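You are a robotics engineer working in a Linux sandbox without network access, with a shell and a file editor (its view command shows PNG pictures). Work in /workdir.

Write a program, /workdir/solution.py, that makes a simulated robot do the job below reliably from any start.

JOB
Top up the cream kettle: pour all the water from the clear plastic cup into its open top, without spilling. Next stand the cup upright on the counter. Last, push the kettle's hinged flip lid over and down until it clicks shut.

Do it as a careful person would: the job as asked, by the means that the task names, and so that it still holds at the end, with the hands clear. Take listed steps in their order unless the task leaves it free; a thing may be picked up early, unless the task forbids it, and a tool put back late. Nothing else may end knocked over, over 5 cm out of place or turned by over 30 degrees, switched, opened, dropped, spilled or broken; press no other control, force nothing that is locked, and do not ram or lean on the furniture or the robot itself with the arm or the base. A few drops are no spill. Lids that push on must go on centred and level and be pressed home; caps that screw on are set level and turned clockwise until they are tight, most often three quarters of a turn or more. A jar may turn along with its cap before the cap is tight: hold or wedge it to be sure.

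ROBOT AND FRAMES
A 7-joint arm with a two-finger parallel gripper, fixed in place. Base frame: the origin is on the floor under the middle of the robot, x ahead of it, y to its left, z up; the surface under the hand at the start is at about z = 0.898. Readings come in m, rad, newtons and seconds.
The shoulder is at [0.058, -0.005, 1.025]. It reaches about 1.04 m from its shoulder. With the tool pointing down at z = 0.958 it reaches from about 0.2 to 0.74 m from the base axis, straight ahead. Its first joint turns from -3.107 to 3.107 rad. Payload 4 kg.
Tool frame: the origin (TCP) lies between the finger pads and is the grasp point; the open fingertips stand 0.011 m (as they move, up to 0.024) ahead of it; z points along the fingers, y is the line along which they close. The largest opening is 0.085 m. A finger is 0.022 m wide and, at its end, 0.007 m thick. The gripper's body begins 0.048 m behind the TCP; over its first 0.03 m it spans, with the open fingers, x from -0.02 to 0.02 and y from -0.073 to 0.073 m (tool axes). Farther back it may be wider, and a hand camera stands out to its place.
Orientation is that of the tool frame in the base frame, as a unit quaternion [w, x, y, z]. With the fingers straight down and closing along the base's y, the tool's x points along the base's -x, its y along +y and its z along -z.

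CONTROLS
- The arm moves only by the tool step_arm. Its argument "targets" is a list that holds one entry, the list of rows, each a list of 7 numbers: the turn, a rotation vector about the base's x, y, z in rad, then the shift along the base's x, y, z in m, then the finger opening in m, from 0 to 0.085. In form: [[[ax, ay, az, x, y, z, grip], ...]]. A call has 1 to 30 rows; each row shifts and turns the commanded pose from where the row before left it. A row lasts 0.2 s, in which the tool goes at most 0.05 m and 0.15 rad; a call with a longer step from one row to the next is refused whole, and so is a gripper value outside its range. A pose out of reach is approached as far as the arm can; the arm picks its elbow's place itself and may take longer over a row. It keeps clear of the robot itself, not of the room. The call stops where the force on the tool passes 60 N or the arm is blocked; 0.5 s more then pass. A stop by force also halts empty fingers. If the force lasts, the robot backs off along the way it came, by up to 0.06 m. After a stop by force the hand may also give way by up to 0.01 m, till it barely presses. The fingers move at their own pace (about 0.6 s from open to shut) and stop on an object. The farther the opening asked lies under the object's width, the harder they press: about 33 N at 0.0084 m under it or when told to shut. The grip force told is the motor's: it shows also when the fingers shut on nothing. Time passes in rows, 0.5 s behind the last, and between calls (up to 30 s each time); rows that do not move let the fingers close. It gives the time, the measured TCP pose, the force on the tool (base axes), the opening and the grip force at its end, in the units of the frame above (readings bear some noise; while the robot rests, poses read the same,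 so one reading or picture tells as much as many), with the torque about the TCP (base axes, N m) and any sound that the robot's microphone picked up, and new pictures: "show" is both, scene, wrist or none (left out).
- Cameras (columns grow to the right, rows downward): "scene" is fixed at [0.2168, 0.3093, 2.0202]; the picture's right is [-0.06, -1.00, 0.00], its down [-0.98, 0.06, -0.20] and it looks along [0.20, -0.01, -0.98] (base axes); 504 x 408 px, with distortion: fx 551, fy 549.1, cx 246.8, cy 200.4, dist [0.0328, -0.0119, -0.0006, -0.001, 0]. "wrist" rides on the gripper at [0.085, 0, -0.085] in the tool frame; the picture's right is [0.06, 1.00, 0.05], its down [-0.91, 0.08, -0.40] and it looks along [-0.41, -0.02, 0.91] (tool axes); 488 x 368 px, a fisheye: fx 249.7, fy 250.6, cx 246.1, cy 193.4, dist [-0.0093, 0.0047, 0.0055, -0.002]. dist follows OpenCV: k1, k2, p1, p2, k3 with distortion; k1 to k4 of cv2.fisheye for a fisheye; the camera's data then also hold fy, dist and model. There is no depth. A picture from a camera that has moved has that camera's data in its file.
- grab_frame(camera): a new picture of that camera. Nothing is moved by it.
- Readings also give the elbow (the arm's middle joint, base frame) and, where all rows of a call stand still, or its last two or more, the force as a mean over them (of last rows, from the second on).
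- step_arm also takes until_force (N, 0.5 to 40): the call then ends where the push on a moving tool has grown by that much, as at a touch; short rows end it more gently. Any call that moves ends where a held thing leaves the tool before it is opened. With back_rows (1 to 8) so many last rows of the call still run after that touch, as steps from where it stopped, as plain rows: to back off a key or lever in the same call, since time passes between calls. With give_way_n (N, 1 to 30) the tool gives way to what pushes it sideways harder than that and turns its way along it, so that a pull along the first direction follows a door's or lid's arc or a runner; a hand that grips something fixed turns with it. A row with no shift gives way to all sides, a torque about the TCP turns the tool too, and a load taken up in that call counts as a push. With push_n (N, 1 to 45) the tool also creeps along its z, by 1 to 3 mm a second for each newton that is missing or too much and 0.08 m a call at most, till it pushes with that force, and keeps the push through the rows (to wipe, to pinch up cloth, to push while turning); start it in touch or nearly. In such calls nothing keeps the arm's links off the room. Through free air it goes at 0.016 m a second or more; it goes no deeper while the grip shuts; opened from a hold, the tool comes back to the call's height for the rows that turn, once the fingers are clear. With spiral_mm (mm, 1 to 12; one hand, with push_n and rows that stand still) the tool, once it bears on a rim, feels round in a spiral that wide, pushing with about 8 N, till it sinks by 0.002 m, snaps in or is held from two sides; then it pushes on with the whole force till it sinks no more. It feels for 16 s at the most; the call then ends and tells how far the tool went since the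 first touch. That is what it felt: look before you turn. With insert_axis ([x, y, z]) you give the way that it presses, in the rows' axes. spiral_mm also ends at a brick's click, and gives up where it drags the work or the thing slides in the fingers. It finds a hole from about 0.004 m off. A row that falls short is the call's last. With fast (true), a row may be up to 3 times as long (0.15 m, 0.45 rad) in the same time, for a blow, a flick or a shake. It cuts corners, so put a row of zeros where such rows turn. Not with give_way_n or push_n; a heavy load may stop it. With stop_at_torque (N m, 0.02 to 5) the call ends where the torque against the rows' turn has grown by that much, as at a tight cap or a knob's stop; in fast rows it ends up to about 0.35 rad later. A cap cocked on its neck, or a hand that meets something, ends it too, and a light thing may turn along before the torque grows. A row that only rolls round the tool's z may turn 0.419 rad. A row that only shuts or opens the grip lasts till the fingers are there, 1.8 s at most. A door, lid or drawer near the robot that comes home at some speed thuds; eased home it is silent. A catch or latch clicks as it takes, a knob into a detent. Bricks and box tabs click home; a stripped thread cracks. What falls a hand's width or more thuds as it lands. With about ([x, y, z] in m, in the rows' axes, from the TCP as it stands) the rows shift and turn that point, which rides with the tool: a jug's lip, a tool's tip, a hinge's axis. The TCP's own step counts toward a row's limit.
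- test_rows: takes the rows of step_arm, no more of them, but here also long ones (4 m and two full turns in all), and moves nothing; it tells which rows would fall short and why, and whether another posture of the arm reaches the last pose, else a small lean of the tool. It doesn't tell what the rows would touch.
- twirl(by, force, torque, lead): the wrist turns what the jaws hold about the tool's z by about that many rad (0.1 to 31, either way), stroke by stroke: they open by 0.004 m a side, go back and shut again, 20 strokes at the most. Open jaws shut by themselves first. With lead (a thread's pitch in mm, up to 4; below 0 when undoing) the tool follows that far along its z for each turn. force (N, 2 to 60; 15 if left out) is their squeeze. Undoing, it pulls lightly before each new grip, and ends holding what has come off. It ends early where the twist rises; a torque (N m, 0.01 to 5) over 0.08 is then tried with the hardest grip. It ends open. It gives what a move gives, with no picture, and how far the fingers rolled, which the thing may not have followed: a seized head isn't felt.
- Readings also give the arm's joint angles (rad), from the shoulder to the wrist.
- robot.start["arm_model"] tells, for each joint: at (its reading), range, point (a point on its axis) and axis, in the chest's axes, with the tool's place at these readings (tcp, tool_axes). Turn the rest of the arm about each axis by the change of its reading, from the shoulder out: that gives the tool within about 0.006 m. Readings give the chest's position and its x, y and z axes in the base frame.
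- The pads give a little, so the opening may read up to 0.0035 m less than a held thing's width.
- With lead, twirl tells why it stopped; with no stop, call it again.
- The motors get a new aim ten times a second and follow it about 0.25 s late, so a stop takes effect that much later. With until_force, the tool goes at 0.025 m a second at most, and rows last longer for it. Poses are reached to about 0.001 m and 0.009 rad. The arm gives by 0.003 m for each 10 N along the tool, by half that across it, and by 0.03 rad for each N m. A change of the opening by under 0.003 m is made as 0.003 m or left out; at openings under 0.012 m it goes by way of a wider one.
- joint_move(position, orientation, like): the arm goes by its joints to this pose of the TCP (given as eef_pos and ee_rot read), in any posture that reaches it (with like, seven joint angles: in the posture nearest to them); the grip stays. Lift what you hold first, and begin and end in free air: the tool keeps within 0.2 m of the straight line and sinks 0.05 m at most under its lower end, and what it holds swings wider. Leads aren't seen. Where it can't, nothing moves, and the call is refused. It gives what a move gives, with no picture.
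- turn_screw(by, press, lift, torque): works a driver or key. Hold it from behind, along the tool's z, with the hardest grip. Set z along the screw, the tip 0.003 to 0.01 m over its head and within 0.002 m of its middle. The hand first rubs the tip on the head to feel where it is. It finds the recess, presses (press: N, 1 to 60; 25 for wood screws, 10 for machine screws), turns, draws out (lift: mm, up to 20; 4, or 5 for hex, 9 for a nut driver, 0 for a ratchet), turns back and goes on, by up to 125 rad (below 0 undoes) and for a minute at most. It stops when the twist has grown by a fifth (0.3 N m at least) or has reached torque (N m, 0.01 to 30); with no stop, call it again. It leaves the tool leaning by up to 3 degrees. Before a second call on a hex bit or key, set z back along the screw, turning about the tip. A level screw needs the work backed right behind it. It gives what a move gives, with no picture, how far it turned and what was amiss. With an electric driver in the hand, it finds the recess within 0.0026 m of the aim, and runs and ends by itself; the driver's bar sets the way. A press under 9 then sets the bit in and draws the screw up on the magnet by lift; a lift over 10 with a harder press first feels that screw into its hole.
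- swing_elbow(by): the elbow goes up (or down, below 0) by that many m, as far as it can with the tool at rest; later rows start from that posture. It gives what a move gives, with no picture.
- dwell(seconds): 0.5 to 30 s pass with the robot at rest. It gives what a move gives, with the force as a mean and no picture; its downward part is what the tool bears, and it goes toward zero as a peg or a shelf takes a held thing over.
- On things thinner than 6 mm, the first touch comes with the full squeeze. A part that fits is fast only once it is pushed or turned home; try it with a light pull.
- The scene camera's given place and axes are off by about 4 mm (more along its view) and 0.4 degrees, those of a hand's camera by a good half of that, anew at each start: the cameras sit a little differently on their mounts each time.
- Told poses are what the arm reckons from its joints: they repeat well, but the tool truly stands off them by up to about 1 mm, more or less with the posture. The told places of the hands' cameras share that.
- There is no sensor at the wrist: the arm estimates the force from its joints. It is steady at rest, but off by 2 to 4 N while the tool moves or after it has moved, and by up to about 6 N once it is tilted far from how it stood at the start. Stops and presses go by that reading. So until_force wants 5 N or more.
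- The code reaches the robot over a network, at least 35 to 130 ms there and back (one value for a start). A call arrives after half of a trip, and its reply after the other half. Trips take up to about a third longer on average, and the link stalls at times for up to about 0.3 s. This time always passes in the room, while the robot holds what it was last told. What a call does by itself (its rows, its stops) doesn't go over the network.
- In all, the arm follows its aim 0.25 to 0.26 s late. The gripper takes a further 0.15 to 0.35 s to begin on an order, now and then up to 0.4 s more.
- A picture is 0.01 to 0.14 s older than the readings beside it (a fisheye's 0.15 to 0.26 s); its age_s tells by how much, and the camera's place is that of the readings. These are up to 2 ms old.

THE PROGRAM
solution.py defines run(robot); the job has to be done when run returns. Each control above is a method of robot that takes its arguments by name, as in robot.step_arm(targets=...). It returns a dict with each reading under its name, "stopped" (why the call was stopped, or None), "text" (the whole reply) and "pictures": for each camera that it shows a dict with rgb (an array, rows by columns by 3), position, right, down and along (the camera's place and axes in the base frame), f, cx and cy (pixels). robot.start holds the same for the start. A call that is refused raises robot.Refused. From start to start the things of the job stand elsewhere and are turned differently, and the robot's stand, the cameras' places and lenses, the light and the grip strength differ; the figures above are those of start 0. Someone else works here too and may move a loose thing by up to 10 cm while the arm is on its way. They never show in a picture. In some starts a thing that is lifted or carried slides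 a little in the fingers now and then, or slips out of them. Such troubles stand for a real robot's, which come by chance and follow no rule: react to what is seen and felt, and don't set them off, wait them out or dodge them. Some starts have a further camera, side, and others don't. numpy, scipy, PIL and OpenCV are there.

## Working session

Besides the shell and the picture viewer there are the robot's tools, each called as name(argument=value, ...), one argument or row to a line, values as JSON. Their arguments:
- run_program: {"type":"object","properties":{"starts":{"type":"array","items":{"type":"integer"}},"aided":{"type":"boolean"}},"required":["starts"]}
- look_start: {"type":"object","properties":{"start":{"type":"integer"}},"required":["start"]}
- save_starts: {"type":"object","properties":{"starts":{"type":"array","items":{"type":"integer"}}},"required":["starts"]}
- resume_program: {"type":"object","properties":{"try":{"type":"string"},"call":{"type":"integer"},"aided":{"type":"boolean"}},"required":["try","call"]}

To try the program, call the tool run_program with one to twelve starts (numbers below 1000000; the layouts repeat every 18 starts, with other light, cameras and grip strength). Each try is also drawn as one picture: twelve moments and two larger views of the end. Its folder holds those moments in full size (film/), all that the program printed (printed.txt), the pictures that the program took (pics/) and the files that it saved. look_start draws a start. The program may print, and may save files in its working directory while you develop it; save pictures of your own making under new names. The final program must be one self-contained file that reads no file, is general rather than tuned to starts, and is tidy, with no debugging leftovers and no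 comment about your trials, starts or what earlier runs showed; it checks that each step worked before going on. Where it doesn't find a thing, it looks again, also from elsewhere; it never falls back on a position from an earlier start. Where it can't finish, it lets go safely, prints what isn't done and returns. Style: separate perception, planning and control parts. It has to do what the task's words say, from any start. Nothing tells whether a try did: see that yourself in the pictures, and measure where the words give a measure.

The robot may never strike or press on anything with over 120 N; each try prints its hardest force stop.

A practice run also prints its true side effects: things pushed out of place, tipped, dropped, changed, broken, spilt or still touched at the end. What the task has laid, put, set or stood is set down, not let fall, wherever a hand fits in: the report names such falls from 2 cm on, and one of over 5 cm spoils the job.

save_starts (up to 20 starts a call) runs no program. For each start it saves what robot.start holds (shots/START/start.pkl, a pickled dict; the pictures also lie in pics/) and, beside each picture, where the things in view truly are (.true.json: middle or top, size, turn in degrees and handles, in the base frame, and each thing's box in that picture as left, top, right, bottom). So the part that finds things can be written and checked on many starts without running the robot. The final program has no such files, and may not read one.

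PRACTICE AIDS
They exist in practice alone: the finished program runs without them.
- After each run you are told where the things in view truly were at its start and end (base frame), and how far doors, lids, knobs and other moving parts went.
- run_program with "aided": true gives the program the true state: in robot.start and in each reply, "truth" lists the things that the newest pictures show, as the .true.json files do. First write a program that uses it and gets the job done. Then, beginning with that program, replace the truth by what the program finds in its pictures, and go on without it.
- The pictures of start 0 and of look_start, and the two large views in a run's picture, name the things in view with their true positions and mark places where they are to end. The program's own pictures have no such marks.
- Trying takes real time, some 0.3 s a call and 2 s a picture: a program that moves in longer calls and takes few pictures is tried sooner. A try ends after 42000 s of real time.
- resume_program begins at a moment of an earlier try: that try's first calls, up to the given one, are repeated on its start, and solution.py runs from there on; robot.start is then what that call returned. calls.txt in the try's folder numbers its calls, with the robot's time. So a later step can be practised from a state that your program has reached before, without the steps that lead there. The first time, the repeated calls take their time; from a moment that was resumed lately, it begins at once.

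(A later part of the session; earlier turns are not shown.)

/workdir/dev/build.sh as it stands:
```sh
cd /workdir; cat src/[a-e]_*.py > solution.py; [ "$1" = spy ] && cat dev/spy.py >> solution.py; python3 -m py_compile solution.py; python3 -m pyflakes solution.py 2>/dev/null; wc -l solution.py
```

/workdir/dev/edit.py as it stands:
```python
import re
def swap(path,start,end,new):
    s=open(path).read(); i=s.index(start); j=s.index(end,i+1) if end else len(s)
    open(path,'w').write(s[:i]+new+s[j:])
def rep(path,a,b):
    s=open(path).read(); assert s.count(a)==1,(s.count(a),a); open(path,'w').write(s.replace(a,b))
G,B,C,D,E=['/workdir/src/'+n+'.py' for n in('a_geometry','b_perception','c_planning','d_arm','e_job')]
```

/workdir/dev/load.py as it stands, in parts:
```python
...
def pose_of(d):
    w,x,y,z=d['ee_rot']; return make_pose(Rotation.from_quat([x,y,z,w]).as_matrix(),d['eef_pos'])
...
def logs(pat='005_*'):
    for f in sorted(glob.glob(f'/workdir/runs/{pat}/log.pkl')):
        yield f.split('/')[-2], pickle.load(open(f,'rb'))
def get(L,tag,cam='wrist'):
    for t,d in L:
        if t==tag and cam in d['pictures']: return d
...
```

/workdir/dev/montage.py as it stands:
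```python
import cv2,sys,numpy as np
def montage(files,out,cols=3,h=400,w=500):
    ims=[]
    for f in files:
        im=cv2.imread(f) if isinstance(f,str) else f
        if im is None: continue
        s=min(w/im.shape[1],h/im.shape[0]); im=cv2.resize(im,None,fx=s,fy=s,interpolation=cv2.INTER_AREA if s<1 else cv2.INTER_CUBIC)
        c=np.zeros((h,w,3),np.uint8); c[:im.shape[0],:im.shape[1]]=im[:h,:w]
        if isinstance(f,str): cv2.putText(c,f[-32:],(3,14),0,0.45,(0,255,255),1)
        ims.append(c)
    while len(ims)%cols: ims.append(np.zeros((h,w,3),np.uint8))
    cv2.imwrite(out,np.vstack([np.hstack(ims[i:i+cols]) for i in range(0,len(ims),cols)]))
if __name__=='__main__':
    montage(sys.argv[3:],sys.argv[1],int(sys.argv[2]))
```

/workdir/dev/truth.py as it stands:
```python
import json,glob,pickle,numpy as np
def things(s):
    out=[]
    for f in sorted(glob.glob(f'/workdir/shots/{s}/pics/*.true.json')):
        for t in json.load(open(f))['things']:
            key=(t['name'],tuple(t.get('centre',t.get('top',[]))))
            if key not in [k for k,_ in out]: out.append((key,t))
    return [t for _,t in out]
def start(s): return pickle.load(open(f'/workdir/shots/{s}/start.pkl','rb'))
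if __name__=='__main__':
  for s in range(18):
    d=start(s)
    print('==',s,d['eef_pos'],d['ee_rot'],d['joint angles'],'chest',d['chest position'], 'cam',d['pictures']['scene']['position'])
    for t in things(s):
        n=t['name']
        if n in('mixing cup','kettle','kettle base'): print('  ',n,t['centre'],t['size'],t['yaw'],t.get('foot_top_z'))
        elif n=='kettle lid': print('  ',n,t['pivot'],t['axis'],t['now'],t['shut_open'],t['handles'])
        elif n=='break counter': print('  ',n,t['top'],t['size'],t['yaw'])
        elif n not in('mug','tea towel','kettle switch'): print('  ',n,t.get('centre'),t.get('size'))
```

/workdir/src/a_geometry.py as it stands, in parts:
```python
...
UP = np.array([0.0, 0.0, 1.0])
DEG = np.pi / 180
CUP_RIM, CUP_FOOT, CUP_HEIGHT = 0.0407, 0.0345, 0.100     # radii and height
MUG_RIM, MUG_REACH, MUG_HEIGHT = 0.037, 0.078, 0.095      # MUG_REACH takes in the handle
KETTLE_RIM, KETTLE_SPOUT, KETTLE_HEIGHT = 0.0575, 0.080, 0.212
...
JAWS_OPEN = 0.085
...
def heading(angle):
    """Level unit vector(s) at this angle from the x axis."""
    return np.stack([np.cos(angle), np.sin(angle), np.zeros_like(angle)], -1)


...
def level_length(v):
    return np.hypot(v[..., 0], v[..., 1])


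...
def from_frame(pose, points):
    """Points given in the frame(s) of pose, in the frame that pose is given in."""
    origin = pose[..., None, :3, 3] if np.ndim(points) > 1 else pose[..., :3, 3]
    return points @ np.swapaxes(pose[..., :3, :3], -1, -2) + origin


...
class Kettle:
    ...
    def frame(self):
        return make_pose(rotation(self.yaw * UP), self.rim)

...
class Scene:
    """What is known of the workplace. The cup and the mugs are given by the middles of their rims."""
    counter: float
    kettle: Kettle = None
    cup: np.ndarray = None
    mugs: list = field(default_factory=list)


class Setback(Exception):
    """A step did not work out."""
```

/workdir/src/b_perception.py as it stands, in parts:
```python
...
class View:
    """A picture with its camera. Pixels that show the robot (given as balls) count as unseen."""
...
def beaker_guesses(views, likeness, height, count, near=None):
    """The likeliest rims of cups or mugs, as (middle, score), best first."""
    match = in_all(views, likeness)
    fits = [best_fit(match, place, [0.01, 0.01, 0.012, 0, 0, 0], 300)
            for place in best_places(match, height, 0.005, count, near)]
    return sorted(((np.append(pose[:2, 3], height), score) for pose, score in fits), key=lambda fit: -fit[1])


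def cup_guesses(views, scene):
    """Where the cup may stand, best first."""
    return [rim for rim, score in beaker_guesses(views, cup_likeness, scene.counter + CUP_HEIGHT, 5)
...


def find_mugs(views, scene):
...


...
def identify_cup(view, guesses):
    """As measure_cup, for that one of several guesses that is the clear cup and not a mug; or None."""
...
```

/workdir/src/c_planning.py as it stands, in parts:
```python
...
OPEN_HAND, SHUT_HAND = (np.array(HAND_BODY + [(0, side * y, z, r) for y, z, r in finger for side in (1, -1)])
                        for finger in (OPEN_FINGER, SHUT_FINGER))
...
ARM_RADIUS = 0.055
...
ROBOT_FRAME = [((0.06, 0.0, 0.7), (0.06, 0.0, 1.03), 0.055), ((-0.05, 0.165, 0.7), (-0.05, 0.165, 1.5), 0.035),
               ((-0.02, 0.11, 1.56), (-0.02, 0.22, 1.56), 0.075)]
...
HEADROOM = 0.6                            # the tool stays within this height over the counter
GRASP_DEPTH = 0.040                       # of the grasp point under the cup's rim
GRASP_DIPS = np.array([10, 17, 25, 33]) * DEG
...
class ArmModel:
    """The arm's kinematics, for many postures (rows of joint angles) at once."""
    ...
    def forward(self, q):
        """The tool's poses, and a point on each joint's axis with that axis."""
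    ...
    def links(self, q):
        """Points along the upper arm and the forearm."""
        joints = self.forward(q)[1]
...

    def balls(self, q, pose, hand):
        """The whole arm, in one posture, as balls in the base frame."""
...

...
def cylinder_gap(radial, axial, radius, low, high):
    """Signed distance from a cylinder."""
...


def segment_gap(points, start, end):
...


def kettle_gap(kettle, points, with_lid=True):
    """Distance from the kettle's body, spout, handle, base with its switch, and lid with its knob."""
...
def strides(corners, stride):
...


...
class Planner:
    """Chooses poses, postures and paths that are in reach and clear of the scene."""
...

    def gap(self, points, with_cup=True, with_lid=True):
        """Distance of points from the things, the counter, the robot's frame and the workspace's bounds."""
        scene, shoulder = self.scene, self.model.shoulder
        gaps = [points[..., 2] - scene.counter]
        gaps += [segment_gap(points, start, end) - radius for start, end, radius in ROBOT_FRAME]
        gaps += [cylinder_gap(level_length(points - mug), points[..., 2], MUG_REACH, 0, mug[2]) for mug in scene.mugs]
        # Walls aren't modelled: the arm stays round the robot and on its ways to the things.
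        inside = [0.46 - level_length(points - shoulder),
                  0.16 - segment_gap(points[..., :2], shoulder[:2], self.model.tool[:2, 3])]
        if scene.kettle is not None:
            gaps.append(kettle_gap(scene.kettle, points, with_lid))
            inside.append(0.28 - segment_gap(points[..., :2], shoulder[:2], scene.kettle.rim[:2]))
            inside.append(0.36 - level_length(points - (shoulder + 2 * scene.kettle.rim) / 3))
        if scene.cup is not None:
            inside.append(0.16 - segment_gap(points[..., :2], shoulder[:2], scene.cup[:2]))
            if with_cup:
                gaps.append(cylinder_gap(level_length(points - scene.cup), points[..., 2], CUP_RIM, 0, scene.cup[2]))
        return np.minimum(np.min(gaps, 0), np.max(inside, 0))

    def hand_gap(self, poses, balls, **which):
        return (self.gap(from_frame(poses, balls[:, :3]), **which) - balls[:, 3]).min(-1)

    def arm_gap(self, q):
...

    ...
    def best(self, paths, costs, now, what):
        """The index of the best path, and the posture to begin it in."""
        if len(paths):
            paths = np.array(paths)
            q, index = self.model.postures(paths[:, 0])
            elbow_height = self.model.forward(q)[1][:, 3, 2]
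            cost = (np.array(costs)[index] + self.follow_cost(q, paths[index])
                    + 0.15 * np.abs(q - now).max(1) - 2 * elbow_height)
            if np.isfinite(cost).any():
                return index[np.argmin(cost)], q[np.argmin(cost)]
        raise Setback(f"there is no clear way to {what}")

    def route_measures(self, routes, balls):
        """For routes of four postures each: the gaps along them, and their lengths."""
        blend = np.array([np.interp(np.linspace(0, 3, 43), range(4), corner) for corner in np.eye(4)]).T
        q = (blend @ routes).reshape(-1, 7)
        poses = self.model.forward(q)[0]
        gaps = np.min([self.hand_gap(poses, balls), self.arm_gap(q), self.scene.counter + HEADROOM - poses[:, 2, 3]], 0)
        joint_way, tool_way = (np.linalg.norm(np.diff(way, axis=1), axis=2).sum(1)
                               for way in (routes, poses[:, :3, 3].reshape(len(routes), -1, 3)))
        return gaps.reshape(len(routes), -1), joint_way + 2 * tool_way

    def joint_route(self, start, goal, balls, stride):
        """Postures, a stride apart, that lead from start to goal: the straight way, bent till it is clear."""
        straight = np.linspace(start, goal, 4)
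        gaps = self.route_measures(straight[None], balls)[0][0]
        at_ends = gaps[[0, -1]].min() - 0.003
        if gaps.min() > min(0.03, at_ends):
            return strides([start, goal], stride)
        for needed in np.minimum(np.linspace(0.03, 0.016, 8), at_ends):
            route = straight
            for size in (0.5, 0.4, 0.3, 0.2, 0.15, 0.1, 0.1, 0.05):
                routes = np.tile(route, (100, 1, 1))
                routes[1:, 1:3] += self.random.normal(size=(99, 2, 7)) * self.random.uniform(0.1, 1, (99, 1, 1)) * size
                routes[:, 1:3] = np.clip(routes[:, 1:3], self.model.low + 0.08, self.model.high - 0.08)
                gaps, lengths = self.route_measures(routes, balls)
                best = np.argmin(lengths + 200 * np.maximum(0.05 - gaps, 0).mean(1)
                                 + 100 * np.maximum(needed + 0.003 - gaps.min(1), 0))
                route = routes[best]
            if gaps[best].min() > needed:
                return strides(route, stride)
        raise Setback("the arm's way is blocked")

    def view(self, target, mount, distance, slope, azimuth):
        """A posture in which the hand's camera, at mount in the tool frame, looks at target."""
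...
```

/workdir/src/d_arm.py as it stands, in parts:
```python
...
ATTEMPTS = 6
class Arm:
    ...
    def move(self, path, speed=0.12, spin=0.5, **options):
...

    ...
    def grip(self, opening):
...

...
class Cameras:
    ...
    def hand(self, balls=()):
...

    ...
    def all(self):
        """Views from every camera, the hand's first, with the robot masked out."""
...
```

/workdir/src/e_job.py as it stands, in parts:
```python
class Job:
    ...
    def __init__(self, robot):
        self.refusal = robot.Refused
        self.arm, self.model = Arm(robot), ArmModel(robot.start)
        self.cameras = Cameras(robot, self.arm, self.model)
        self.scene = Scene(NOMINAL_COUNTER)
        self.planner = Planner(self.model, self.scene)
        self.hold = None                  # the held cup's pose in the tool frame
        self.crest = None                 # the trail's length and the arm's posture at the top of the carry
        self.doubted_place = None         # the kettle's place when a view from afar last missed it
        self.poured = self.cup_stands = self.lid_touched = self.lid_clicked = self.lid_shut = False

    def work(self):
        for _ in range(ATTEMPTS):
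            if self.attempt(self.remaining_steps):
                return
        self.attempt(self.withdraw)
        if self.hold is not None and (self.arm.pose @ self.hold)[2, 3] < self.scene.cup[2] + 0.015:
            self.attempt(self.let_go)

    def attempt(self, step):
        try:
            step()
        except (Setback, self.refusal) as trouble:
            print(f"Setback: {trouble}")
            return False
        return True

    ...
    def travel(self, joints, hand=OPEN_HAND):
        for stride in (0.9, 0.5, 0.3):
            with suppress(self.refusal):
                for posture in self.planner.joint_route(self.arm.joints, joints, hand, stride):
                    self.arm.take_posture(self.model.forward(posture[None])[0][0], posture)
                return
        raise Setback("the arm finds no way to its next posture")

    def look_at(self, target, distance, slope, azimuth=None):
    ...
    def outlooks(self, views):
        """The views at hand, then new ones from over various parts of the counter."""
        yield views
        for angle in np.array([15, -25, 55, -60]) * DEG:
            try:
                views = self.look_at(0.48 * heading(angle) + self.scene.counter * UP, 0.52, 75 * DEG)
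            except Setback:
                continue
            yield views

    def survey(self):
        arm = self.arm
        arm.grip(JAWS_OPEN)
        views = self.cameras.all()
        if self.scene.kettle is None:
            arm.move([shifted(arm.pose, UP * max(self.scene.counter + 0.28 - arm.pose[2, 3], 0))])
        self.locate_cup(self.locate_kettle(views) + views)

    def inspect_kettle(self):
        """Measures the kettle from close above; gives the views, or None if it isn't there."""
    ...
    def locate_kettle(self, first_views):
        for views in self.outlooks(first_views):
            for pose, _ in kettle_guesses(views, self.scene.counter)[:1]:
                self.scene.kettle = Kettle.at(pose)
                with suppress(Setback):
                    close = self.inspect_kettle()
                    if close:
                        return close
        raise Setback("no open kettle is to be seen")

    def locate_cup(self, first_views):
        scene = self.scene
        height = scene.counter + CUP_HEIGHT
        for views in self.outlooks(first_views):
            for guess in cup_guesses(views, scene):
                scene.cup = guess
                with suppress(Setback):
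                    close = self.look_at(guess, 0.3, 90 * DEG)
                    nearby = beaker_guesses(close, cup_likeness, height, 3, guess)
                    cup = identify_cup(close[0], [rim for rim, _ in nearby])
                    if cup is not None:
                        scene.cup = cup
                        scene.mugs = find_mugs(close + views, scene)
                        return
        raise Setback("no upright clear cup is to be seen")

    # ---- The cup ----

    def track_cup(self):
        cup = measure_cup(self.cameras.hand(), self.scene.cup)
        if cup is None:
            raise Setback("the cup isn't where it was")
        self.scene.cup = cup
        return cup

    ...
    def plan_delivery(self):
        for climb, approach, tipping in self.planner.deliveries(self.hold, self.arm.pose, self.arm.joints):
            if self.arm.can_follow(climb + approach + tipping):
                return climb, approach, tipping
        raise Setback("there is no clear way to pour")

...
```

View /workdir/dev/z.png

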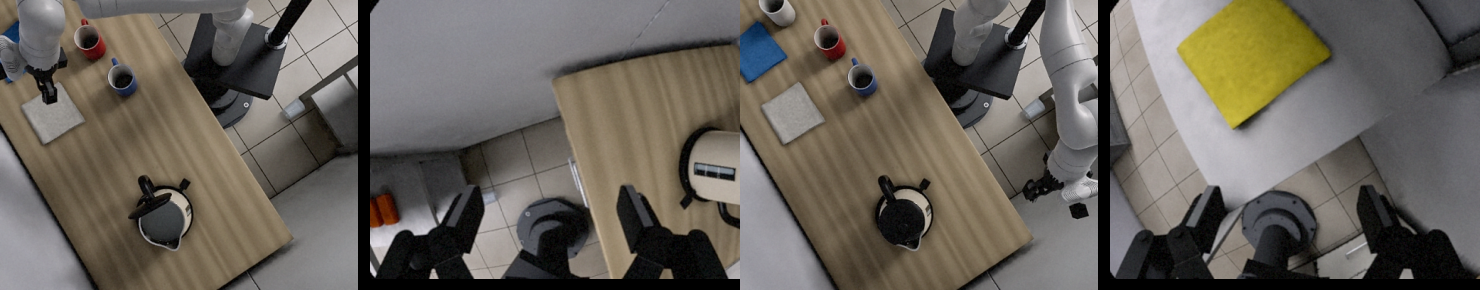

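```bash
cd /workdir/dev && cat > e3.py <<'EOF'
from edit import *
rep(G,'''    mugs: list = field(default_factory=list)
''','''    mugs: list = field(default_factory=list)
    clutter: float = CUP_HEIGHT      # up to this height, things not yet found may stand anywhere
''')
rep(G,'''    """A step did not work out."""
''','''    """A step did not work out."""


class NoWay(Setback):
    """No clear way was found for a move."""
''')
swap(C,'    def gap(self, points, with_cup','    def hand_gap','''    def thing_gap(self, points, with_cup=True, with_lid=True):
        """Distance of points from the things, the counter and the robot's frame."""
        scene, height = self.scene, points[..., 2]
        gaps = [height - scene.counter - scene.clutter]
        gaps += [segment_gap(points, start, end) - radius for start, end, radius in ROBOT_FRAME]
        gaps += [cylinder_gap(level_length(points - mug), height, MUG_REACH, 0, mug[2]) for mug in scene.mugs]
        if scene.kettle is not None:
            gaps.append(kettle_gap(scene.kettle, points, with_lid))
        if scene.cup is not None and with_cup:
            gaps.append(cylinder_gap(level_length(points - scene.cup), height, CUP_RIM, 0, scene.cup[2]))
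        return np.min(gaps, 0)

    def bound_gap(self, points):
        """How far points lie inside the workspace. Walls aren't modelled, so the arm stays round the
        robot and on its ways to the things."""
        scene, shoulder = self.scene, self.model.shoulder
        inside = [0.46 - level_length(points - shoulder),
                  0.16 - segment_gap(points[..., :2], shoulder[:2], self.model.tool[:2, 3])]
        if scene.kettle is not None:
            inside.append(0.28 - segment_gap(points[..., :2], shoulder[:2], scene.kettle.rim[:2]))
            inside.append(0.36 - level_length(points - (shoulder + 2 * scene.kettle.rim) / 3))
        if scene.cup is not None:
            inside.append(0.16 - segment_gap(points[..., :2], shoulder[:2], scene.cup[:2]))
        return np.max(inside, 0)

    def gap(self, points, **which):
        return np.minimum(self.thing_gap(points, **which), self.bound_gap(points))

''')
swap(C,'        gaps = np.min([self.hand_gap(poses, balls), self.arm_gap(q)','            route = straight','''        hand, links = from_frame(poses, balls[:, :3]), self.model.links(q)[3:]
        things, bounds = (np.minimum((gap(hand) - balls[:, 3]).min(1), gap(links).min(0) - ARM_RADIUS)
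                          for gap in (self.thing_gap, self.bound_gap))
        bounds = np.minimum(bounds, self.scene.counter + HEADROOM - poses[:, 2, 3])
        bounds += max(ROUTE_GAP + 0.003 - bounds[[0, -1]].min(), 0)    # they widen to take in the two ends
        joint_way, tool_way = (np.linalg.norm(np.diff(way, axis=1), axis=2).sum(1)
                               for way in (routes, poses[:, :3, 3].reshape(len(routes), -1, 3)))
        return np.minimum(things, bounds).reshape(len(routes), -1), joint_way + 2 * tool_way

    def joint_route(self, start, goal, balls, stride):
        """Postures, a stride apart, that lead from start to goal: the straight way, bent till it is clear.
        Only next to an end may it come as close to things as that end is."""
        straight = np.linspace(start, goal, 4)
        gaps = self.route_measures(straight[None], balls)[0][0]
        first, last = np.minimum(gaps[[0, -1]] - 0.003, ROUTE_GAP)
        wanted = np.interp(np.linspace(0, 1, len(gaps)), [0.05, 0.2, 0.8, 0.95], [first, ROUTE_GAP, ROUTE_GAP, last])
        if (gaps > wanted).all():
            return strides([start, goal], stride)
        for needed in np.minimum(np.linspace(ROUTE_GAP, 0.016, 8)[:, None], wanted):
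''')
rep(C,'100 * np.maximum(needed + 0.003 - gaps.min(1), 0))','100 * np.maximum(needed + 0.003 - gaps, 0).max(1))')
rep(C,'if gaps[best].min() > needed:','if (gaps[best] > needed).all():')
rep(C,'GRASP_DEPTH = 0.040','ROUTE_GAP = 0.03                          # kept from everything on the way between postures\nGRASP_DEPTH = 0.040')
rep(C,'raise Setback(f"there is no clear','raise NoWay(f"there is no clear')
rep(C,'raise Setback("the arm\'s way','raise NoWay("the arm\'s way')
rep(E,'raise Setback("the arm finds no way','raise NoWay("the arm finds no way')
rep(E,'raise Setback("there is no clear way to pour','raise NoWay("there is no clear way to pour')
rep(E,'''            except Setback:
                continue''','''            except NoWay:
                continue''')
rep(E,'''                with suppress(Setback):
                    close = self.inspect_kettle()''','''                with suppress(NoWay):
                    close = self.inspect_kettle()''')
rep(E,'''        arm.grip(JAWS_OPEN)
        views = self.cameras.all()
''','''        arm.grip(JAWS_OPEN)
        self.scene.clutter = CUP_HEIGHT
        views = self.cameras.all()
''')
swap(E,'    def locate_cup(self','    # ---- The cup','''    def inspect_cup(self, guess):
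        """Looks at a guess from above, else at a slant; gives the views, or None if the cup isn't there."""
        for distance, slope in ((0.3, 90 * DEG), (0.34, 55 * DEG)):
            with suppress(NoWay):
                views = self.look_at(guess, distance, slope)
                cup = identify_cup(views[0], [rim for rim, _ in beaker_guesses(views, cup_likeness, guess[2], 3, guess)])
                if cup is None:
                    return None
                self.scene.cup = cup
                return views
        return None

    def locate_cup(self, first_views):
        scene = self.scene
        scene.clutter = CUP_HEIGHT
        ruled_out = []
        for views in self.outlooks(first_views):
            for guess in cup_guesses(views, scene):
                if all(level_length(guess - place) > 0.05 for place in ruled_out):
                    close = self.inspect_cup(guess)
                    if close:
                        scene.mugs, scene.clutter = find_mugs(close + views, scene), 0.0
                        return
                    ruled_out.append(guess)
        raise Setback("no upright clear cup is to be seen")

''')
rep(E,'''                cup = identify_cup(views[0], [rim for rim, _ in beaker_guesses(views, cup_likeness, guess[2], 3, guess)])
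''','''                nearby = beaker_guesses(views, cup_likeness, guess[2], 3, guess)
                cup = identify_cup(views[0], [rim for rim, _ in nearby])
''')
swap(E,'    def work(self):','        self.attempt(self.withdraw)','''    def work(self):
        """Tries till the job is done; gives up when the attempts are spent or one setback keeps coming back."""
        while len(self.setbacks) < ATTEMPTS and all(self.setbacks.count(one) < 3 for one in self.setbacks):
            if self.attempt(self.remaining_steps):
                return
''')
rep(E,'''            print(f"Setback: {trouble}")
''','''            print(f"Setback: {trouble}")
            self.setbacks.append(str(trouble))
''')
rep(E,'''        self.poured = self.cup_stands''','''        self.setbacks = []
        self.poured = self.cup_stands''')
EOF
python3 e3.py && sh build.sh && cat > route2.py <<'EOF'
from load import *
rng=np.random.default_rng(1)
def go(P,a,b,hand=OPEN_HAND):
    try: r=[a]+P.joint_route(a,b,hand,0.9)
    except NoWay: return 'X'
    q=np.concatenate([np.linspace(u,v,25) for u,v in zip(r,r[1:])]); T=P.model.forward(q)[0]
    return '%.0f'%(1000*(P.thing_gap(from_frame(T,hand[:,:3]))-hand[:,3]).min())
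for name,L in logs(sys.argv[1]):
    d=get(L,'check_cup_stands0')
    if d is None: continue
    M=ArmModel(L[0][1]); mount=np.linalg.inv(pose_of(L[0][1]))@View(L[0][1]['pictures']['wrist']).pose
    sc=Scene(d['kettle'][0][2]-KETTLE_HEIGHT,Kettle(*d['kettle'])); P=Planner(M,sc); qk=get(L,'inspect_kettle0')['q']; out=[]
    for off in (0*UP,0.1*heading(rng.uniform(0,6.3)),0.1*heading(rng.uniform(0,6.3))):
        try: q=P.view(d['cup']+off,mount,0.3,90*DEG,None); out.append('%.0f°'%(np.arcsin(-(M.forward(q[None])[0][0]@mount)[2,2])/DEG)+go(P,qk,q))
        except NoWay: out.append('noview')
        if not off.any(): qc=q
    sc.cup,sc.mugs=d['cup'],d['mugs']; out+=['| resurvey',go(P,d['q'],qk)]; sc.clutter=0
    out+=['take',go(P,qc,get(L,'take_cup0')['q']),'back',go(P,d['q'],get(L,'inspect_kettle1')['q'])]
    print(name[9:],*out)
EOF
export OMP_NUM_THREADS=1; python3 route2.py '013_*' > s0.txt 2>&1 & python3 route2.py '016_*' > s1.txt 2>&1; wait; cat s0.txt s1.txt
```

```text
1351 solution.py
2016 87°22 87°22 87°22 | resurvey 22 take 39 back 33
2017 88°61 88°47 88°33 | resurvey 17 take 49 back 38
2018 88°37 88°45 88°45 | resurvey 24 take 32 back 34
2019 88°31 88°40 88°34 | resurvey 15 take 46 back 35
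2020 88°43 88°36 88°43 | resurvey 33 take 37 back 40
2022 87°39 87°34 87°39 | resurvey 13 take 36 back 34
2023 88°35 88°35 88°35 | resurvey 9 take 46 back 33
2024 88°36 88°34 88°36 | resurvey 2 take 35 back 26
2025 89°85 89°67 89°40 | resurvey 4 take 46 back 32
2026 90°43 90°45 90°45 | resurvey 11 take 56 back 35
2027 86°66 86°66 86°66 | resurvey 9 take 36 back 33
2028 89°44 89°44 89°44 | resurvey 19 take 50 back 39
2029 86°41 86°41 86°41 | resurvey 35 take 49 back 41
2030 88°56 88°47 88°50 | resurvey 13 take 34 back 36
2031 87°30 87°34 87°34 | resurvey 23 take 47 back 41
2032 90°44 90°38 90°35 | resurvey 14 take 47 back 37
2033 89°94 89°93 89°41 | resurvey 19 take 34 back 38
2039 88°38 88°38 88°38 | resurvey 4 take 48 back 36
5405 87°50 87°50 87°50 | resurvey 16 take 49 back 33
```

```bash
cd /workdir && wc -l solution.py && awk 'length>120' solution.py | head && grep -n -i "spy\|stub\|debug\|truth" solution.py | head; python -c "import solution; print('ok')"; sed -n 1,200p solution.py
```

```text
1351 solution.py
ok
"""Pour the clear cup's water into the kettle, stand the cup on the counter, shut the kettle's lid.

Perception fits the outlines of the things to the pictures. Planning searches hand poses and arm
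postures with a model of the robot. Control carries the plans out and checks every step.
Lengths are in m, angles in rad, forces in N; a pose is a 4 x 4 matrix in the base frame.
"""
import itertools
from contextlib import suppress
from dataclasses import dataclass, field
from functools import partial

import cv2
import numpy as np
from scipy.spatial.transform import Rotation

# ======================================================================================
# Shapes and geometry
# ======================================================================================

UP = np.array([0.0, 0.0, 1.0])
DEG = np.pi / 180

CUP_RIM, CUP_FOOT, CUP_HEIGHT = 0.0407, 0.0345, 0.100     # radii and height
MUG_RIM, MUG_REACH, MUG_HEIGHT = 0.037, 0.078, 0.095      # MUG_REACH takes in the handle
KETTLE_RIM, KETTLE_SPOUT, KETTLE_HEIGHT = 0.0575, 0.080, 0.212
LID_HINGE = np.array([0.0585, 0.0, 0.003])                # from the rim's middle, x to the handle
LID_RADIUS, LID_OPEN = 0.059, 82 * DEG
JAWS_OPEN = 0.085


def unit(v):
    return v / np.maximum(np.linalg.norm(v, axis=-1, keepdims=True), 1e-12)


def heading(angle):
    """Level unit vector(s) at this angle from the x axis."""
    return np.stack([np.cos(angle), np.sin(angle), np.zeros_like(angle)], -1)


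def bearing(v):
    return np.arctan2(v[..., 1], v[..., 0])


def level_length(v):
    return np.hypot(v[..., 0], v[..., 1])


def full_circle(count):
    return np.arange(count) * 2 * np.pi / count


def rotation(vector):
    return Rotation.from_rotvec(vector).as_matrix()


def make_pose(axes, position):
    pose = np.eye(4)
    pose[:3, :3], pose[:3, 3] = axes, position
    return pose


def shifted(pose, by):
    pose = pose.copy()
    pose[..., :3, 3] += by
    return pose


def from_frame(pose, points):
    """Points given in the frame(s) of pose, in the frame that pose is given in."""
    origin = pose[..., None, :3, 3] if np.ndim(points) > 1 else pose[..., :3, 3]
    return points @ np.swapaxes(pose[..., :3, :3], -1, -2) + origin


def into_frame(pose, points):
    return (points - pose[:3, 3]) @ pose[:3, :3]


def pose_step(start, end):
    """The turn (a rotation vector) and the shift that lead from one pose to another."""
    turn = end[..., :3, :3] @ np.swapaxes(start[..., :3, :3], -1, -2)
    return Rotation.from_matrix(turn).as_rotvec(), end[..., :3, 3] - start[..., :3, 3]


def between(start, end, count):
    """Evenly spaced poses after start, up to and with end."""
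    turn, shift = pose_step(start, end)
    parts = np.arange(1, count + 1)[:, None] / count
    poses = shifted(np.tile(start, (count, 1, 1)), parts * shift)
    poses[:, :3, :3] = rotation(parts * turn) @ start[:3, :3]
    return list(poses)


def tool_axes(azimuth, dip):
    """The fingers point to azimuth, by dip under the level; they close level, the camera on top."""
    z = heading(azimuth) * np.cos(dip) - UP * np.sin(dip)
    x = heading(azimuth) * np.sin(dip) + UP * np.cos(dip)
    return np.column_stack([x, np.cross(z, x), z])


@dataclass
class Kettle:
    rim: np.ndarray          # the middle of its open top
    yaw: float               # the bearing of its handle and hinge

    @classmethod
    def at(cls, pose):
        return cls(pose[:3, 3], bearing(pose[:3, 0]))

    def frame(self):
        return make_pose(rotation(self.yaw * UP), self.rim)

    def lid_frame(self, angle):
        """At the hinge; the lid lies along -x, and z leaves its outer face."""
        return self.frame() @ make_pose(rotation([0.0, angle, 0.0]), LID_HINGE)


@dataclass
class Scene:
    """What is known of the workplace. The cup and the mugs are given by the middles of their rims."""
    counter: float
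    kettle: Kettle = None
    cup: np.ndarray = None
    mugs: list = field(default_factory=list)
    clutter: float = CUP_HEIGHT      # up to this height, things not yet found may stand anywhere


class Setback(Exception):
    """A step did not work out."""


class NoWay(Setback):
    """No clear way was found for a move."""


# ======================================================================================
# Perception
# ======================================================================================

class View:
    """A picture with its camera. Pixels that show the robot (given as balls) count as unseen."""

    def __init__(self, picture, balls=(), correction=0.0):
        self.picture = picture
        axes = np.column_stack([picture["right"], picture["down"], picture["along"]])
        self.position = np.asarray(picture["position"]) + correction
        self.pose = make_pose(axes, self.position)
        rgb = cv2.GaussianBlur(np.asarray(picture["rgb"], np.float32), (0, 0), 1.0)
        tones = np.log(rgb / max(float(np.median(rgb)), 1.0) + 0.25)
        light, blue = tones.mean(2), tones[..., 2] - tones[..., 0]
        light[self.unseen(balls)] = np.nan
        (light_v, light_u), (blue_v, blue_u) = np.gradient(light), np.gradient(blue)
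        self.tones = np.dstack([light, blue + 0 * light])
        self.slopes = np.dstack([light_u, blue_u, light_v, blue_v])
        self.bends = np.dstack([cv2.Sobel(light, -1, du, dv) / 4 for du, dv in ((2, 0), (1, 1), (0, 2))])

    def unseen(self, balls):
        picture = self.picture
        rows, columns = np.indices(np.shape(picture["rgb"])[:2])
        mask = np.zeros(rows.shape, np.uint8)
        if picture.get("model") == "fisheye":
            mask[np.hypot(columns - picture["cx"], rows - picture["cy"]) > picture["f"]] = 1
        for *centre, radius in balls:
            ray = centre - self.position
            side = unit(np.cross(ray, self.pose[:3, 0]))
            edge = centre + radius * heading(full_circle(16))[:, :2] @ [side, np.cross(unit(ray), side)]
            pixels = self.project(edge)
            pixels = pixels[np.isfinite(pixels[:, 0])]
            if len(pixels) > 2 and np.linalg.norm(ray) > 1.5 * radius:
                cv2.fillPoly(mask, [np.round(pixels).astype(np.int32)], 1)
        return mask > 0

    def project(self, points):
        picture = self.picture
        x, y, z = np.moveaxis(into_frame(self.pose, points).astype(np.float32), -1, 0)
        k = [float(value) for value in picture.get("dist", [0] * 5)]
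        if picture.get("model") == "fisheye":
            radius = np.hypot(x, y) + 1e-9
            angle = np.arctan2(radius, z)
            square = np.where(angle < 1.4, angle ** 2, np.nan)
            scale = angle / radius * (1 + square * (k[0] + square * (k[1] + square * (k[2] + square * k[3]))))
            u, v = x * scale, y * scale
        else:
            z = np.where(z > 0.8 * np.hypot(x, y), z, np.nan)
            x, y = x / z, y / z
            square = x * x + y * y
            scale = 1 + square * (k[0] + square * (k[1] + square * k[4])) + 2 * (k[2] * y + k[3] * x)
            u, v = x * scale + k[3] * square, y * scale + k[2] * square
        return np.stack([picture["f"] * u + picture["cx"], picture.get("fy", picture["f"]) * v + picture["cy"]], -1)

    @staticmethod
    def sample(image, pixels):
        """The image's channels at the pixels; NaN where nothing is seen."""
        count = pixels.size // 2
        table = np.resize(np.nan_to_num(pixels, nan=-9.0).astype(np.float32), (count // 1024 + 1, 1024, 2))
        values = cv2.remap(image, table, None, cv2.INTER_LINEAR, borderValue=(np.nan,) * 4)
        return values.reshape(-1, image.shape[2])[:count].T.reshape(-1, *pixels.shape[:-1])

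    def tone(self, points):
        """Lightness and blueness, both logarithmic, where the points appear."""
        return self.sample(self.tones, self.project(points))
```

```bash
cd /workdir && cat src/e_job.py
```

```text
class Job:
    """The steps of the job, each with its check; a step that fails is backed out of and done anew."""

    def __init__(self, robot):
        self.refusal = robot.Refused
        self.arm, self.model = Arm(robot), ArmModel(robot.start)
        self.cameras = Cameras(robot, self.arm, self.model)
        self.scene = Scene(NOMINAL_COUNTER)
        self.planner = Planner(self.model, self.scene)
        self.hold = None                  # the held cup's pose in the tool frame
        self.crest = None                 # the trail's length and the arm's posture at the top of the carry
        self.doubted_place = None         # the kettle's place when a view from afar last missed it
        self.setbacks = []
        self.poured = self.cup_stands = self.lid_touched = self.lid_clicked = self.lid_shut = False

    def work(self):
        """Tries till the job is done; gives up when the attempts are spent or one setback keeps coming back."""
        while len(self.setbacks) < ATTEMPTS and all(self.setbacks.count(one) < 3 for one in self.setbacks):
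            if self.attempt(self.remaining_steps):
                return
        self.attempt(self.withdraw)
        if self.hold is not None and (self.arm.pose @ self.hold)[2, 3] < self.scene.cup[2] + 0.015:
            self.attempt(self.let_go)

    def attempt(self, step):
        try:
            step()
        except (Setback, self.refusal) as trouble:
            print(f"Setback: {trouble}")
            self.setbacks.append(str(trouble))
            return False
        return True

    def remaining_steps(self):
        self.withdraw()
        if not self.poured:
            self.survey()
            self.take_cup()
            self.pour()
            self.leave_kettle()
            self.put_cup_down()
        if not self.cup_stands:
            self.check_cup_stands()
        self.shut_lid()

    def withdraw(self):
        """Takes the hand out into free air, empty."""
        if self.hold is not None:
            self.put_cup_down()
        self.arm.retrace()

    def left_undone(self):
        return [step for done, step in ((self.poured, "pouring the water into the kettle"),
                                        (self.cup_stands, "standing the emptied cup on the counter"),
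                                        (self.lid_shut, "clicking the lid shut")) if not done]

    # ---- Looking ----

    def travel(self, joints, hand=OPEN_HAND):
        for stride in (0.9, 0.5, 0.3):
            with suppress(self.refusal):
                for posture in self.planner.joint_route(self.arm.joints, joints, hand, stride):
                    self.arm.take_posture(self.model.forward(posture[None])[0][0], posture)
                return
        raise NoWay("the arm finds no way to its next posture")

    def look_at(self, target, distance, slope, azimuth=None):
        self.travel(self.planner.view(target, self.cameras.mount, distance, slope, azimuth))
        return self.cameras.all()

    def outlooks(self, views):
        """The views at hand, then new ones from over various parts of the counter."""
        yield views
        for angle in np.array([15, -25, 55, -60]) * DEG:
            try:
                views = self.look_at(0.48 * heading(angle) + self.scene.counter * UP, 0.52, 75 * DEG)
            except NoWay:
                continue
            yield views

    def survey(self):
        arm = self.arm
        arm.grip(JAWS_OPEN)
        self.scene.clutter = CUP_HEIGHT
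        views = self.cameras.all()
        if self.scene.kettle is None:
            arm.move([shifted(arm.pose, UP * max(self.scene.counter + 0.28 - arm.pose[2, 3], 0))])
        self.locate_cup(self.locate_kettle(views) + views)

    def inspect_kettle(self):
        """Measures the kettle from close above; gives the views, or None if it isn't there."""
        scene = self.scene
        views = self.look_at(scene.kettle.rim, 0.27, 75 * DEG, scene.kettle.yaw + 90 * DEG)
        kettle = measure_kettle(views, scene.counter, scene.kettle.rim)
        if kettle is None:
            return None
        scene.kettle, scene.counter = kettle, kettle.rim[2] - KETTLE_HEIGHT
        return views

    def locate_kettle(self, first_views):
        for views in self.outlooks(first_views):
            for pose, _ in kettle_guesses(views, self.scene.counter)[:1]:
                self.scene.kettle = Kettle.at(pose)
                with suppress(NoWay):
                    close = self.inspect_kettle()
                    if close:
                        return close
        raise Setback("no open kettle is to be seen")

    def inspect_cup(self, guess):
        """Looks at a guess from above, else at a slant; gives the views, or None if the cup isn't there."""
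        for distance, slope in ((0.3, 90 * DEG), (0.34, 55 * DEG)):
            with suppress(NoWay):
                views = self.look_at(guess, distance, slope)
                nearby = beaker_guesses(views, cup_likeness, guess[2], 3, guess)
                cup = identify_cup(views[0], [rim for rim, _ in nearby])
                if cup is None:
                    return None
                self.scene.cup = cup
                return views
        return None

    def locate_cup(self, first_views):
        scene = self.scene
        scene.clutter = CUP_HEIGHT
        ruled_out = []
        for views in self.outlooks(first_views):
            for guess in cup_guesses(views, scene):
                if all(level_length(guess - place) > 0.05 for place in ruled_out):
                    close = self.inspect_cup(guess)
                    if close:
                        scene.mugs, scene.clutter = find_mugs(close + views, scene), 0.0
                        return
                    ruled_out.append(guess)
        raise Setback("no upright clear cup is to be seen")

    # ---- The cup ----

    def track_cup(self):
        cup = measure_cup(self.cameras.hand(), self.scene.cup)
        if cup is None:
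            raise Setback("the cup isn't where it was")
        self.scene.cup = cup
        return cup

    def take_cup(self):
        """Comes down before the cup and goes in round it, aiming anew at each stop; grips and lifts it."""
        arm = self.arm
        azimuth, dip, joints = self.planner.grasp(arm.joints)
        self.travel(joints)
        for height in (HOVER / 2, 0):
            grasp = grasp_pose(self.track_cup(), azimuth, dip)
            arm.advance([shifted(backed_off(grasp, STANDOFF), height * UP)], until_force=10)
        for start, end in ((STANDOFF, STANDOFF / 2), (STANDOFF / 2, 0)):
            grasp = grasp_pose(self.track_cup(), azimuth, dip)
            arm.advance([backed_off(grasp, start), backed_off(grasp, end)], speed=0.04)
        if np.linalg.norm(pose_step(arm.pose, grasp_pose(self.track_cup(), azimuth, dip))[1]) > 0.006:
            raise Setback("the cup isn't in the middle between the fingers")
        arm.trail = []
        self.hold = np.linalg.inv(arm.pose) @ make_pose(rotation(azimuth * UP), self.scene.cup)
        arm.grip(CUP_GRIP)
        arm.follow([shifted(arm.pose, 0.015 * UP)], speed=0.04)
        self.check_hold()

    def grips_cup(self):
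        """Firms up a slack grip in small steps; tells whether the fingers bear on the cup."""
        arm = self.arm
        while arm.width > 2 * CUP_FOOT and arm.opening > 2 * CUP_FOOT - 0.002:
            if arm.squeeze > CUP_SQUEEZE and arm.width - arm.opening > 0.0035:
                break
            arm.grip(arm.opening - 0.0031)
        return arm.width > 2 * CUP_FOOT

    def check_hold(self):
        """Measures how the cup sits in the fingers; gives the view."""
        if not self.grips_cup():
            raise Setback("the cup isn't between the fingers")
        for _ in range(2):
            view = self.cameras.hand()
            cup = measure_held_cup(view, self.arm.pose @ self.hold)
            if cup is not None:
                self.hold = np.linalg.inv(self.arm.pose) @ cup
                return view
        raise Setback("the cup can't be made out between the fingers")

    def has_slid(self, planned, limit):
        self.check_hold()
        rim = ring(CUP_RIM, 0, 8)
        return np.linalg.norm(from_frame(self.hold, rim) - from_frame(planned, rim), axis=1).max() > limit

    def check_kettle(self):
        """Checks the kettle's place from afar, unless a close look has already overruled such a doubt."""
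        rim = self.scene.kettle.rim
        overruled = self.doubted_place is not None and level_length(rim - self.doubted_place) < 0.01
        if not overruled and kettle_has_moved(self.cameras.fixed(), self.scene):
            self.doubted_place = rim
            raise Setback("the kettle doesn't seem to be where it was")

    def plan_delivery(self):
        for climb, approach, tipping in self.planner.deliveries(self.hold, self.arm.pose, self.arm.joints):
            if self.arm.can_follow(climb + approach + tipping):
                return climb, approach, tipping
        raise NoWay("there is no clear way to pour")

    def bring_to_kettle(self):
        """Carries the cup over the opening and begins to tip it; gives the rest of the tipping,
        and the trail's length where the cup was still upright."""
        arm = self.arm
        dry = np.count_nonzero(POUR_TILTS < 35 * DEG)
        arm.follow([lifted(arm.pose, self.scene.kettle)])
        self.check_hold()
        for repeat in range(5):
            planned = self.hold
            climb, approach, tipping = self.plan_delivery()
            arm.advance(climb)
            self.crest = len(arm.trail), arm.joints
            if not repeat:
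                self.check_kettle()
            if self.has_slid(planned, 0.005):
                continue
            arm.advance(approach)
            upright = len(arm.trail)
            arm.advance(tipping[1:dry], spin=0.3)
            if not self.has_slid(planned, 0.006):
                return tipping[dry:], upright
            arm.retrace(upright)
        raise Setback("the cup keeps sliding in the fingers")

    def pour(self):
        tipping, upright = self.bring_to_kettle()
        self.arm.advance(tipping, spin=0.3)
        self.arm.rest(3)
        self.arm.retrace(upright)
        self.arm.rest(2)
        view = self.check_hold()
        if shows_water(view, self.arm.pose @ self.hold):
            raise Setback("water is left in the cup")
        self.poured = True

    def leave_kettle(self):
        """Takes the emptied cup up and away. An arm whose elbow has wandered returns to the posture it came in."""
        mark, posture = self.crest
        self.arm.retrace(mark)
        if np.abs(self.arm.joints - posture).max() > 0.5:
            self.travel(posture, hand_with_cup(self.hold))

    def put_cup_down(self):
        """Stands the cup where it was taken from, lets go and backs off."""
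        arm = self.arm
        arm.retrace()
        azimuth = bearing(arm.pose[:3, 2])
        for height in (0.05, 0.012):
            with suppress(Setback):
                self.check_hold()
            if self.grips_cup():
                standing = self.planner.set_down(self.hold, azimuth)
                arm.follow([shifted(standing, height * UP)], until_force=12)
        if self.grips_cup():
            self.touch_down(standing)
        self.let_go()

    def touch_down(self, standing):
        """Lowers the cup till the counter bears it. A touch that comes early has to repeat."""
        arm = self.arm
        for _ in range(5):
            before = arm.pose[2, 3]
            if not arm.move([shifted(standing, -0.014 * UP)], speed=0.008, until_force=5):
                break
            if arm.pose[2, 3] < standing[2, 3] + 0.002 or arm.pose[2, 3] > before - 0.0005:
                return
        raise Setback("the cup doesn't meet the counter")

    def let_go(self):
        arm = self.arm
        arm.grip(JAWS_OPEN)
        self.hold = None
        away = backed_off(arm.pose, STANDOFF)
        arm.trail = [shifted(away, HOVER * UP), away]
        arm.follow([away], speed=0.05)
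        arm.retrace()

    def check_cup_stands(self):
        if measure_cup(self.cameras.hand(), self.scene.cup) is None:
            self.locate_cup(self.cameras.all())
        self.cup_stands = True

    # ---- The lid ----

    def shut_lid(self):
        """Pushes the lid over with the shut fingertips, presses it home and looks at it."""
        arm = self.arm
        if not self.lid_touched and not self.inspect_kettle():
            self.locate_kettle(self.cameras.all())
        path, joints = self.planner.lid_push(arm.joints)
        arm.grip(0.0)
        self.travel(joints, SHUT_HAND)
        self.lid_touched, arm.sounds = True, ""
        arm.advance(path, speed=0.04)
        self.press_lid()
        arm.trail = [shifted(arm.pose, 0.13 * UP)]
        arm.retrace()
        kettle = self.scene.kettle
        if not lid_is_down(self.look_at(kettle.rim, 0.27, 48 * DEG, kettle.yaw + 90 * DEG)[0], kettle):
            self.lid_touched = self.lid_clicked = False
            raise Setback("the lid isn't down")
        if not self.lid_clicked:
            raise Setback("the lid is down, but no click was heard")
        self.lid_shut = True

    def press_lid(self):
        """Presses in small steps till the latch has clicked and the lid bears on its seat."""
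        arm = self.arm
        free = arm.force[2]
        for _ in range(22):
            stop = arm.nudge(-0.003 * UP)
            self.lid_clicked |= "click" in arm.sounds
            if stop or arm.force[2] - free > (10 if self.lid_clicked else LATCH_FORCE):
                return


def run(robot):
    job = Job(robot)
    job.work()
    undone = job.left_undone()
    print("Not done: " + "; ".join(undone) if undone else "Done: water poured, cup stood on the counter, lid shut.")
```

run_program(
  starts=[18005],
)

```text
start 18005: the program ran to its end; ended at 172 s after 89 calls; force stops 0; side effects: none; picture: runs/022_start18005/film.png
truly, at the start (base frame, m): mixing cup middle [0.387, 0.036, 0.943], turned -109.0 degrees; kettle middle [0.649, -0.045, 1.007], turned -134.0 degrees; break counter top [0.279, -0.487, 0.893], turned -130.0 degrees; kettle lid middle [0.634, -0.062, 1.166], turned to 81.9 degrees (shut 0.0, open 82.0); kettle switch middle [0.563, 0.005, 0.932], turned to 0.0 degrees (shut 0.0, open 14.0); mug middle [0.301, -0.287, 0.941], turned -139.0 degrees; kettle base middle [0.673, -0.028, 0.905], turned -139.0 degrees; spare glove drawer middle [0.576, 0.022, 0.732], slid to 0.0 (shut 0.0, open 0.376)
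truly, at the end (base frame, m): mixing cup middle [0.388, 0.036, 0.943], turned -109.0 degrees; kettle middle [0.649, -0.046, 1.007], turned -135.0 degrees; break counter top [0.279, -0.487, 0.893], turned -130.0 degrees; kettle lid middle [0.669, -0.026, 1.108], turned to -0.0 degrees (shut 0.0, open 82.0); kettle switch middle [0.563, 0.005, 0.931], turned to 0.0 degrees (shut 0.0, open 14.0); kettle base middle [0.673, -0.028, 0.905], turned -139.0 degrees
truly, parts that move: kettle lid turns from 0 (shut) to 82 (open) degrees: 81.9 at the start, -0 to 81.9 on the way, -0 at the end; kettle switch turns from 0 (shut) to 14 (open) degrees: 0 at the start, 0 to 0 on the way, 0 at the end; spare glove drawer slides from 0 (shut) to 376 (open) mm: 0 at the start, 0 to 0 on the way, 0 at the end
Done: water poured, cup stood on the counter, lid shut.
```

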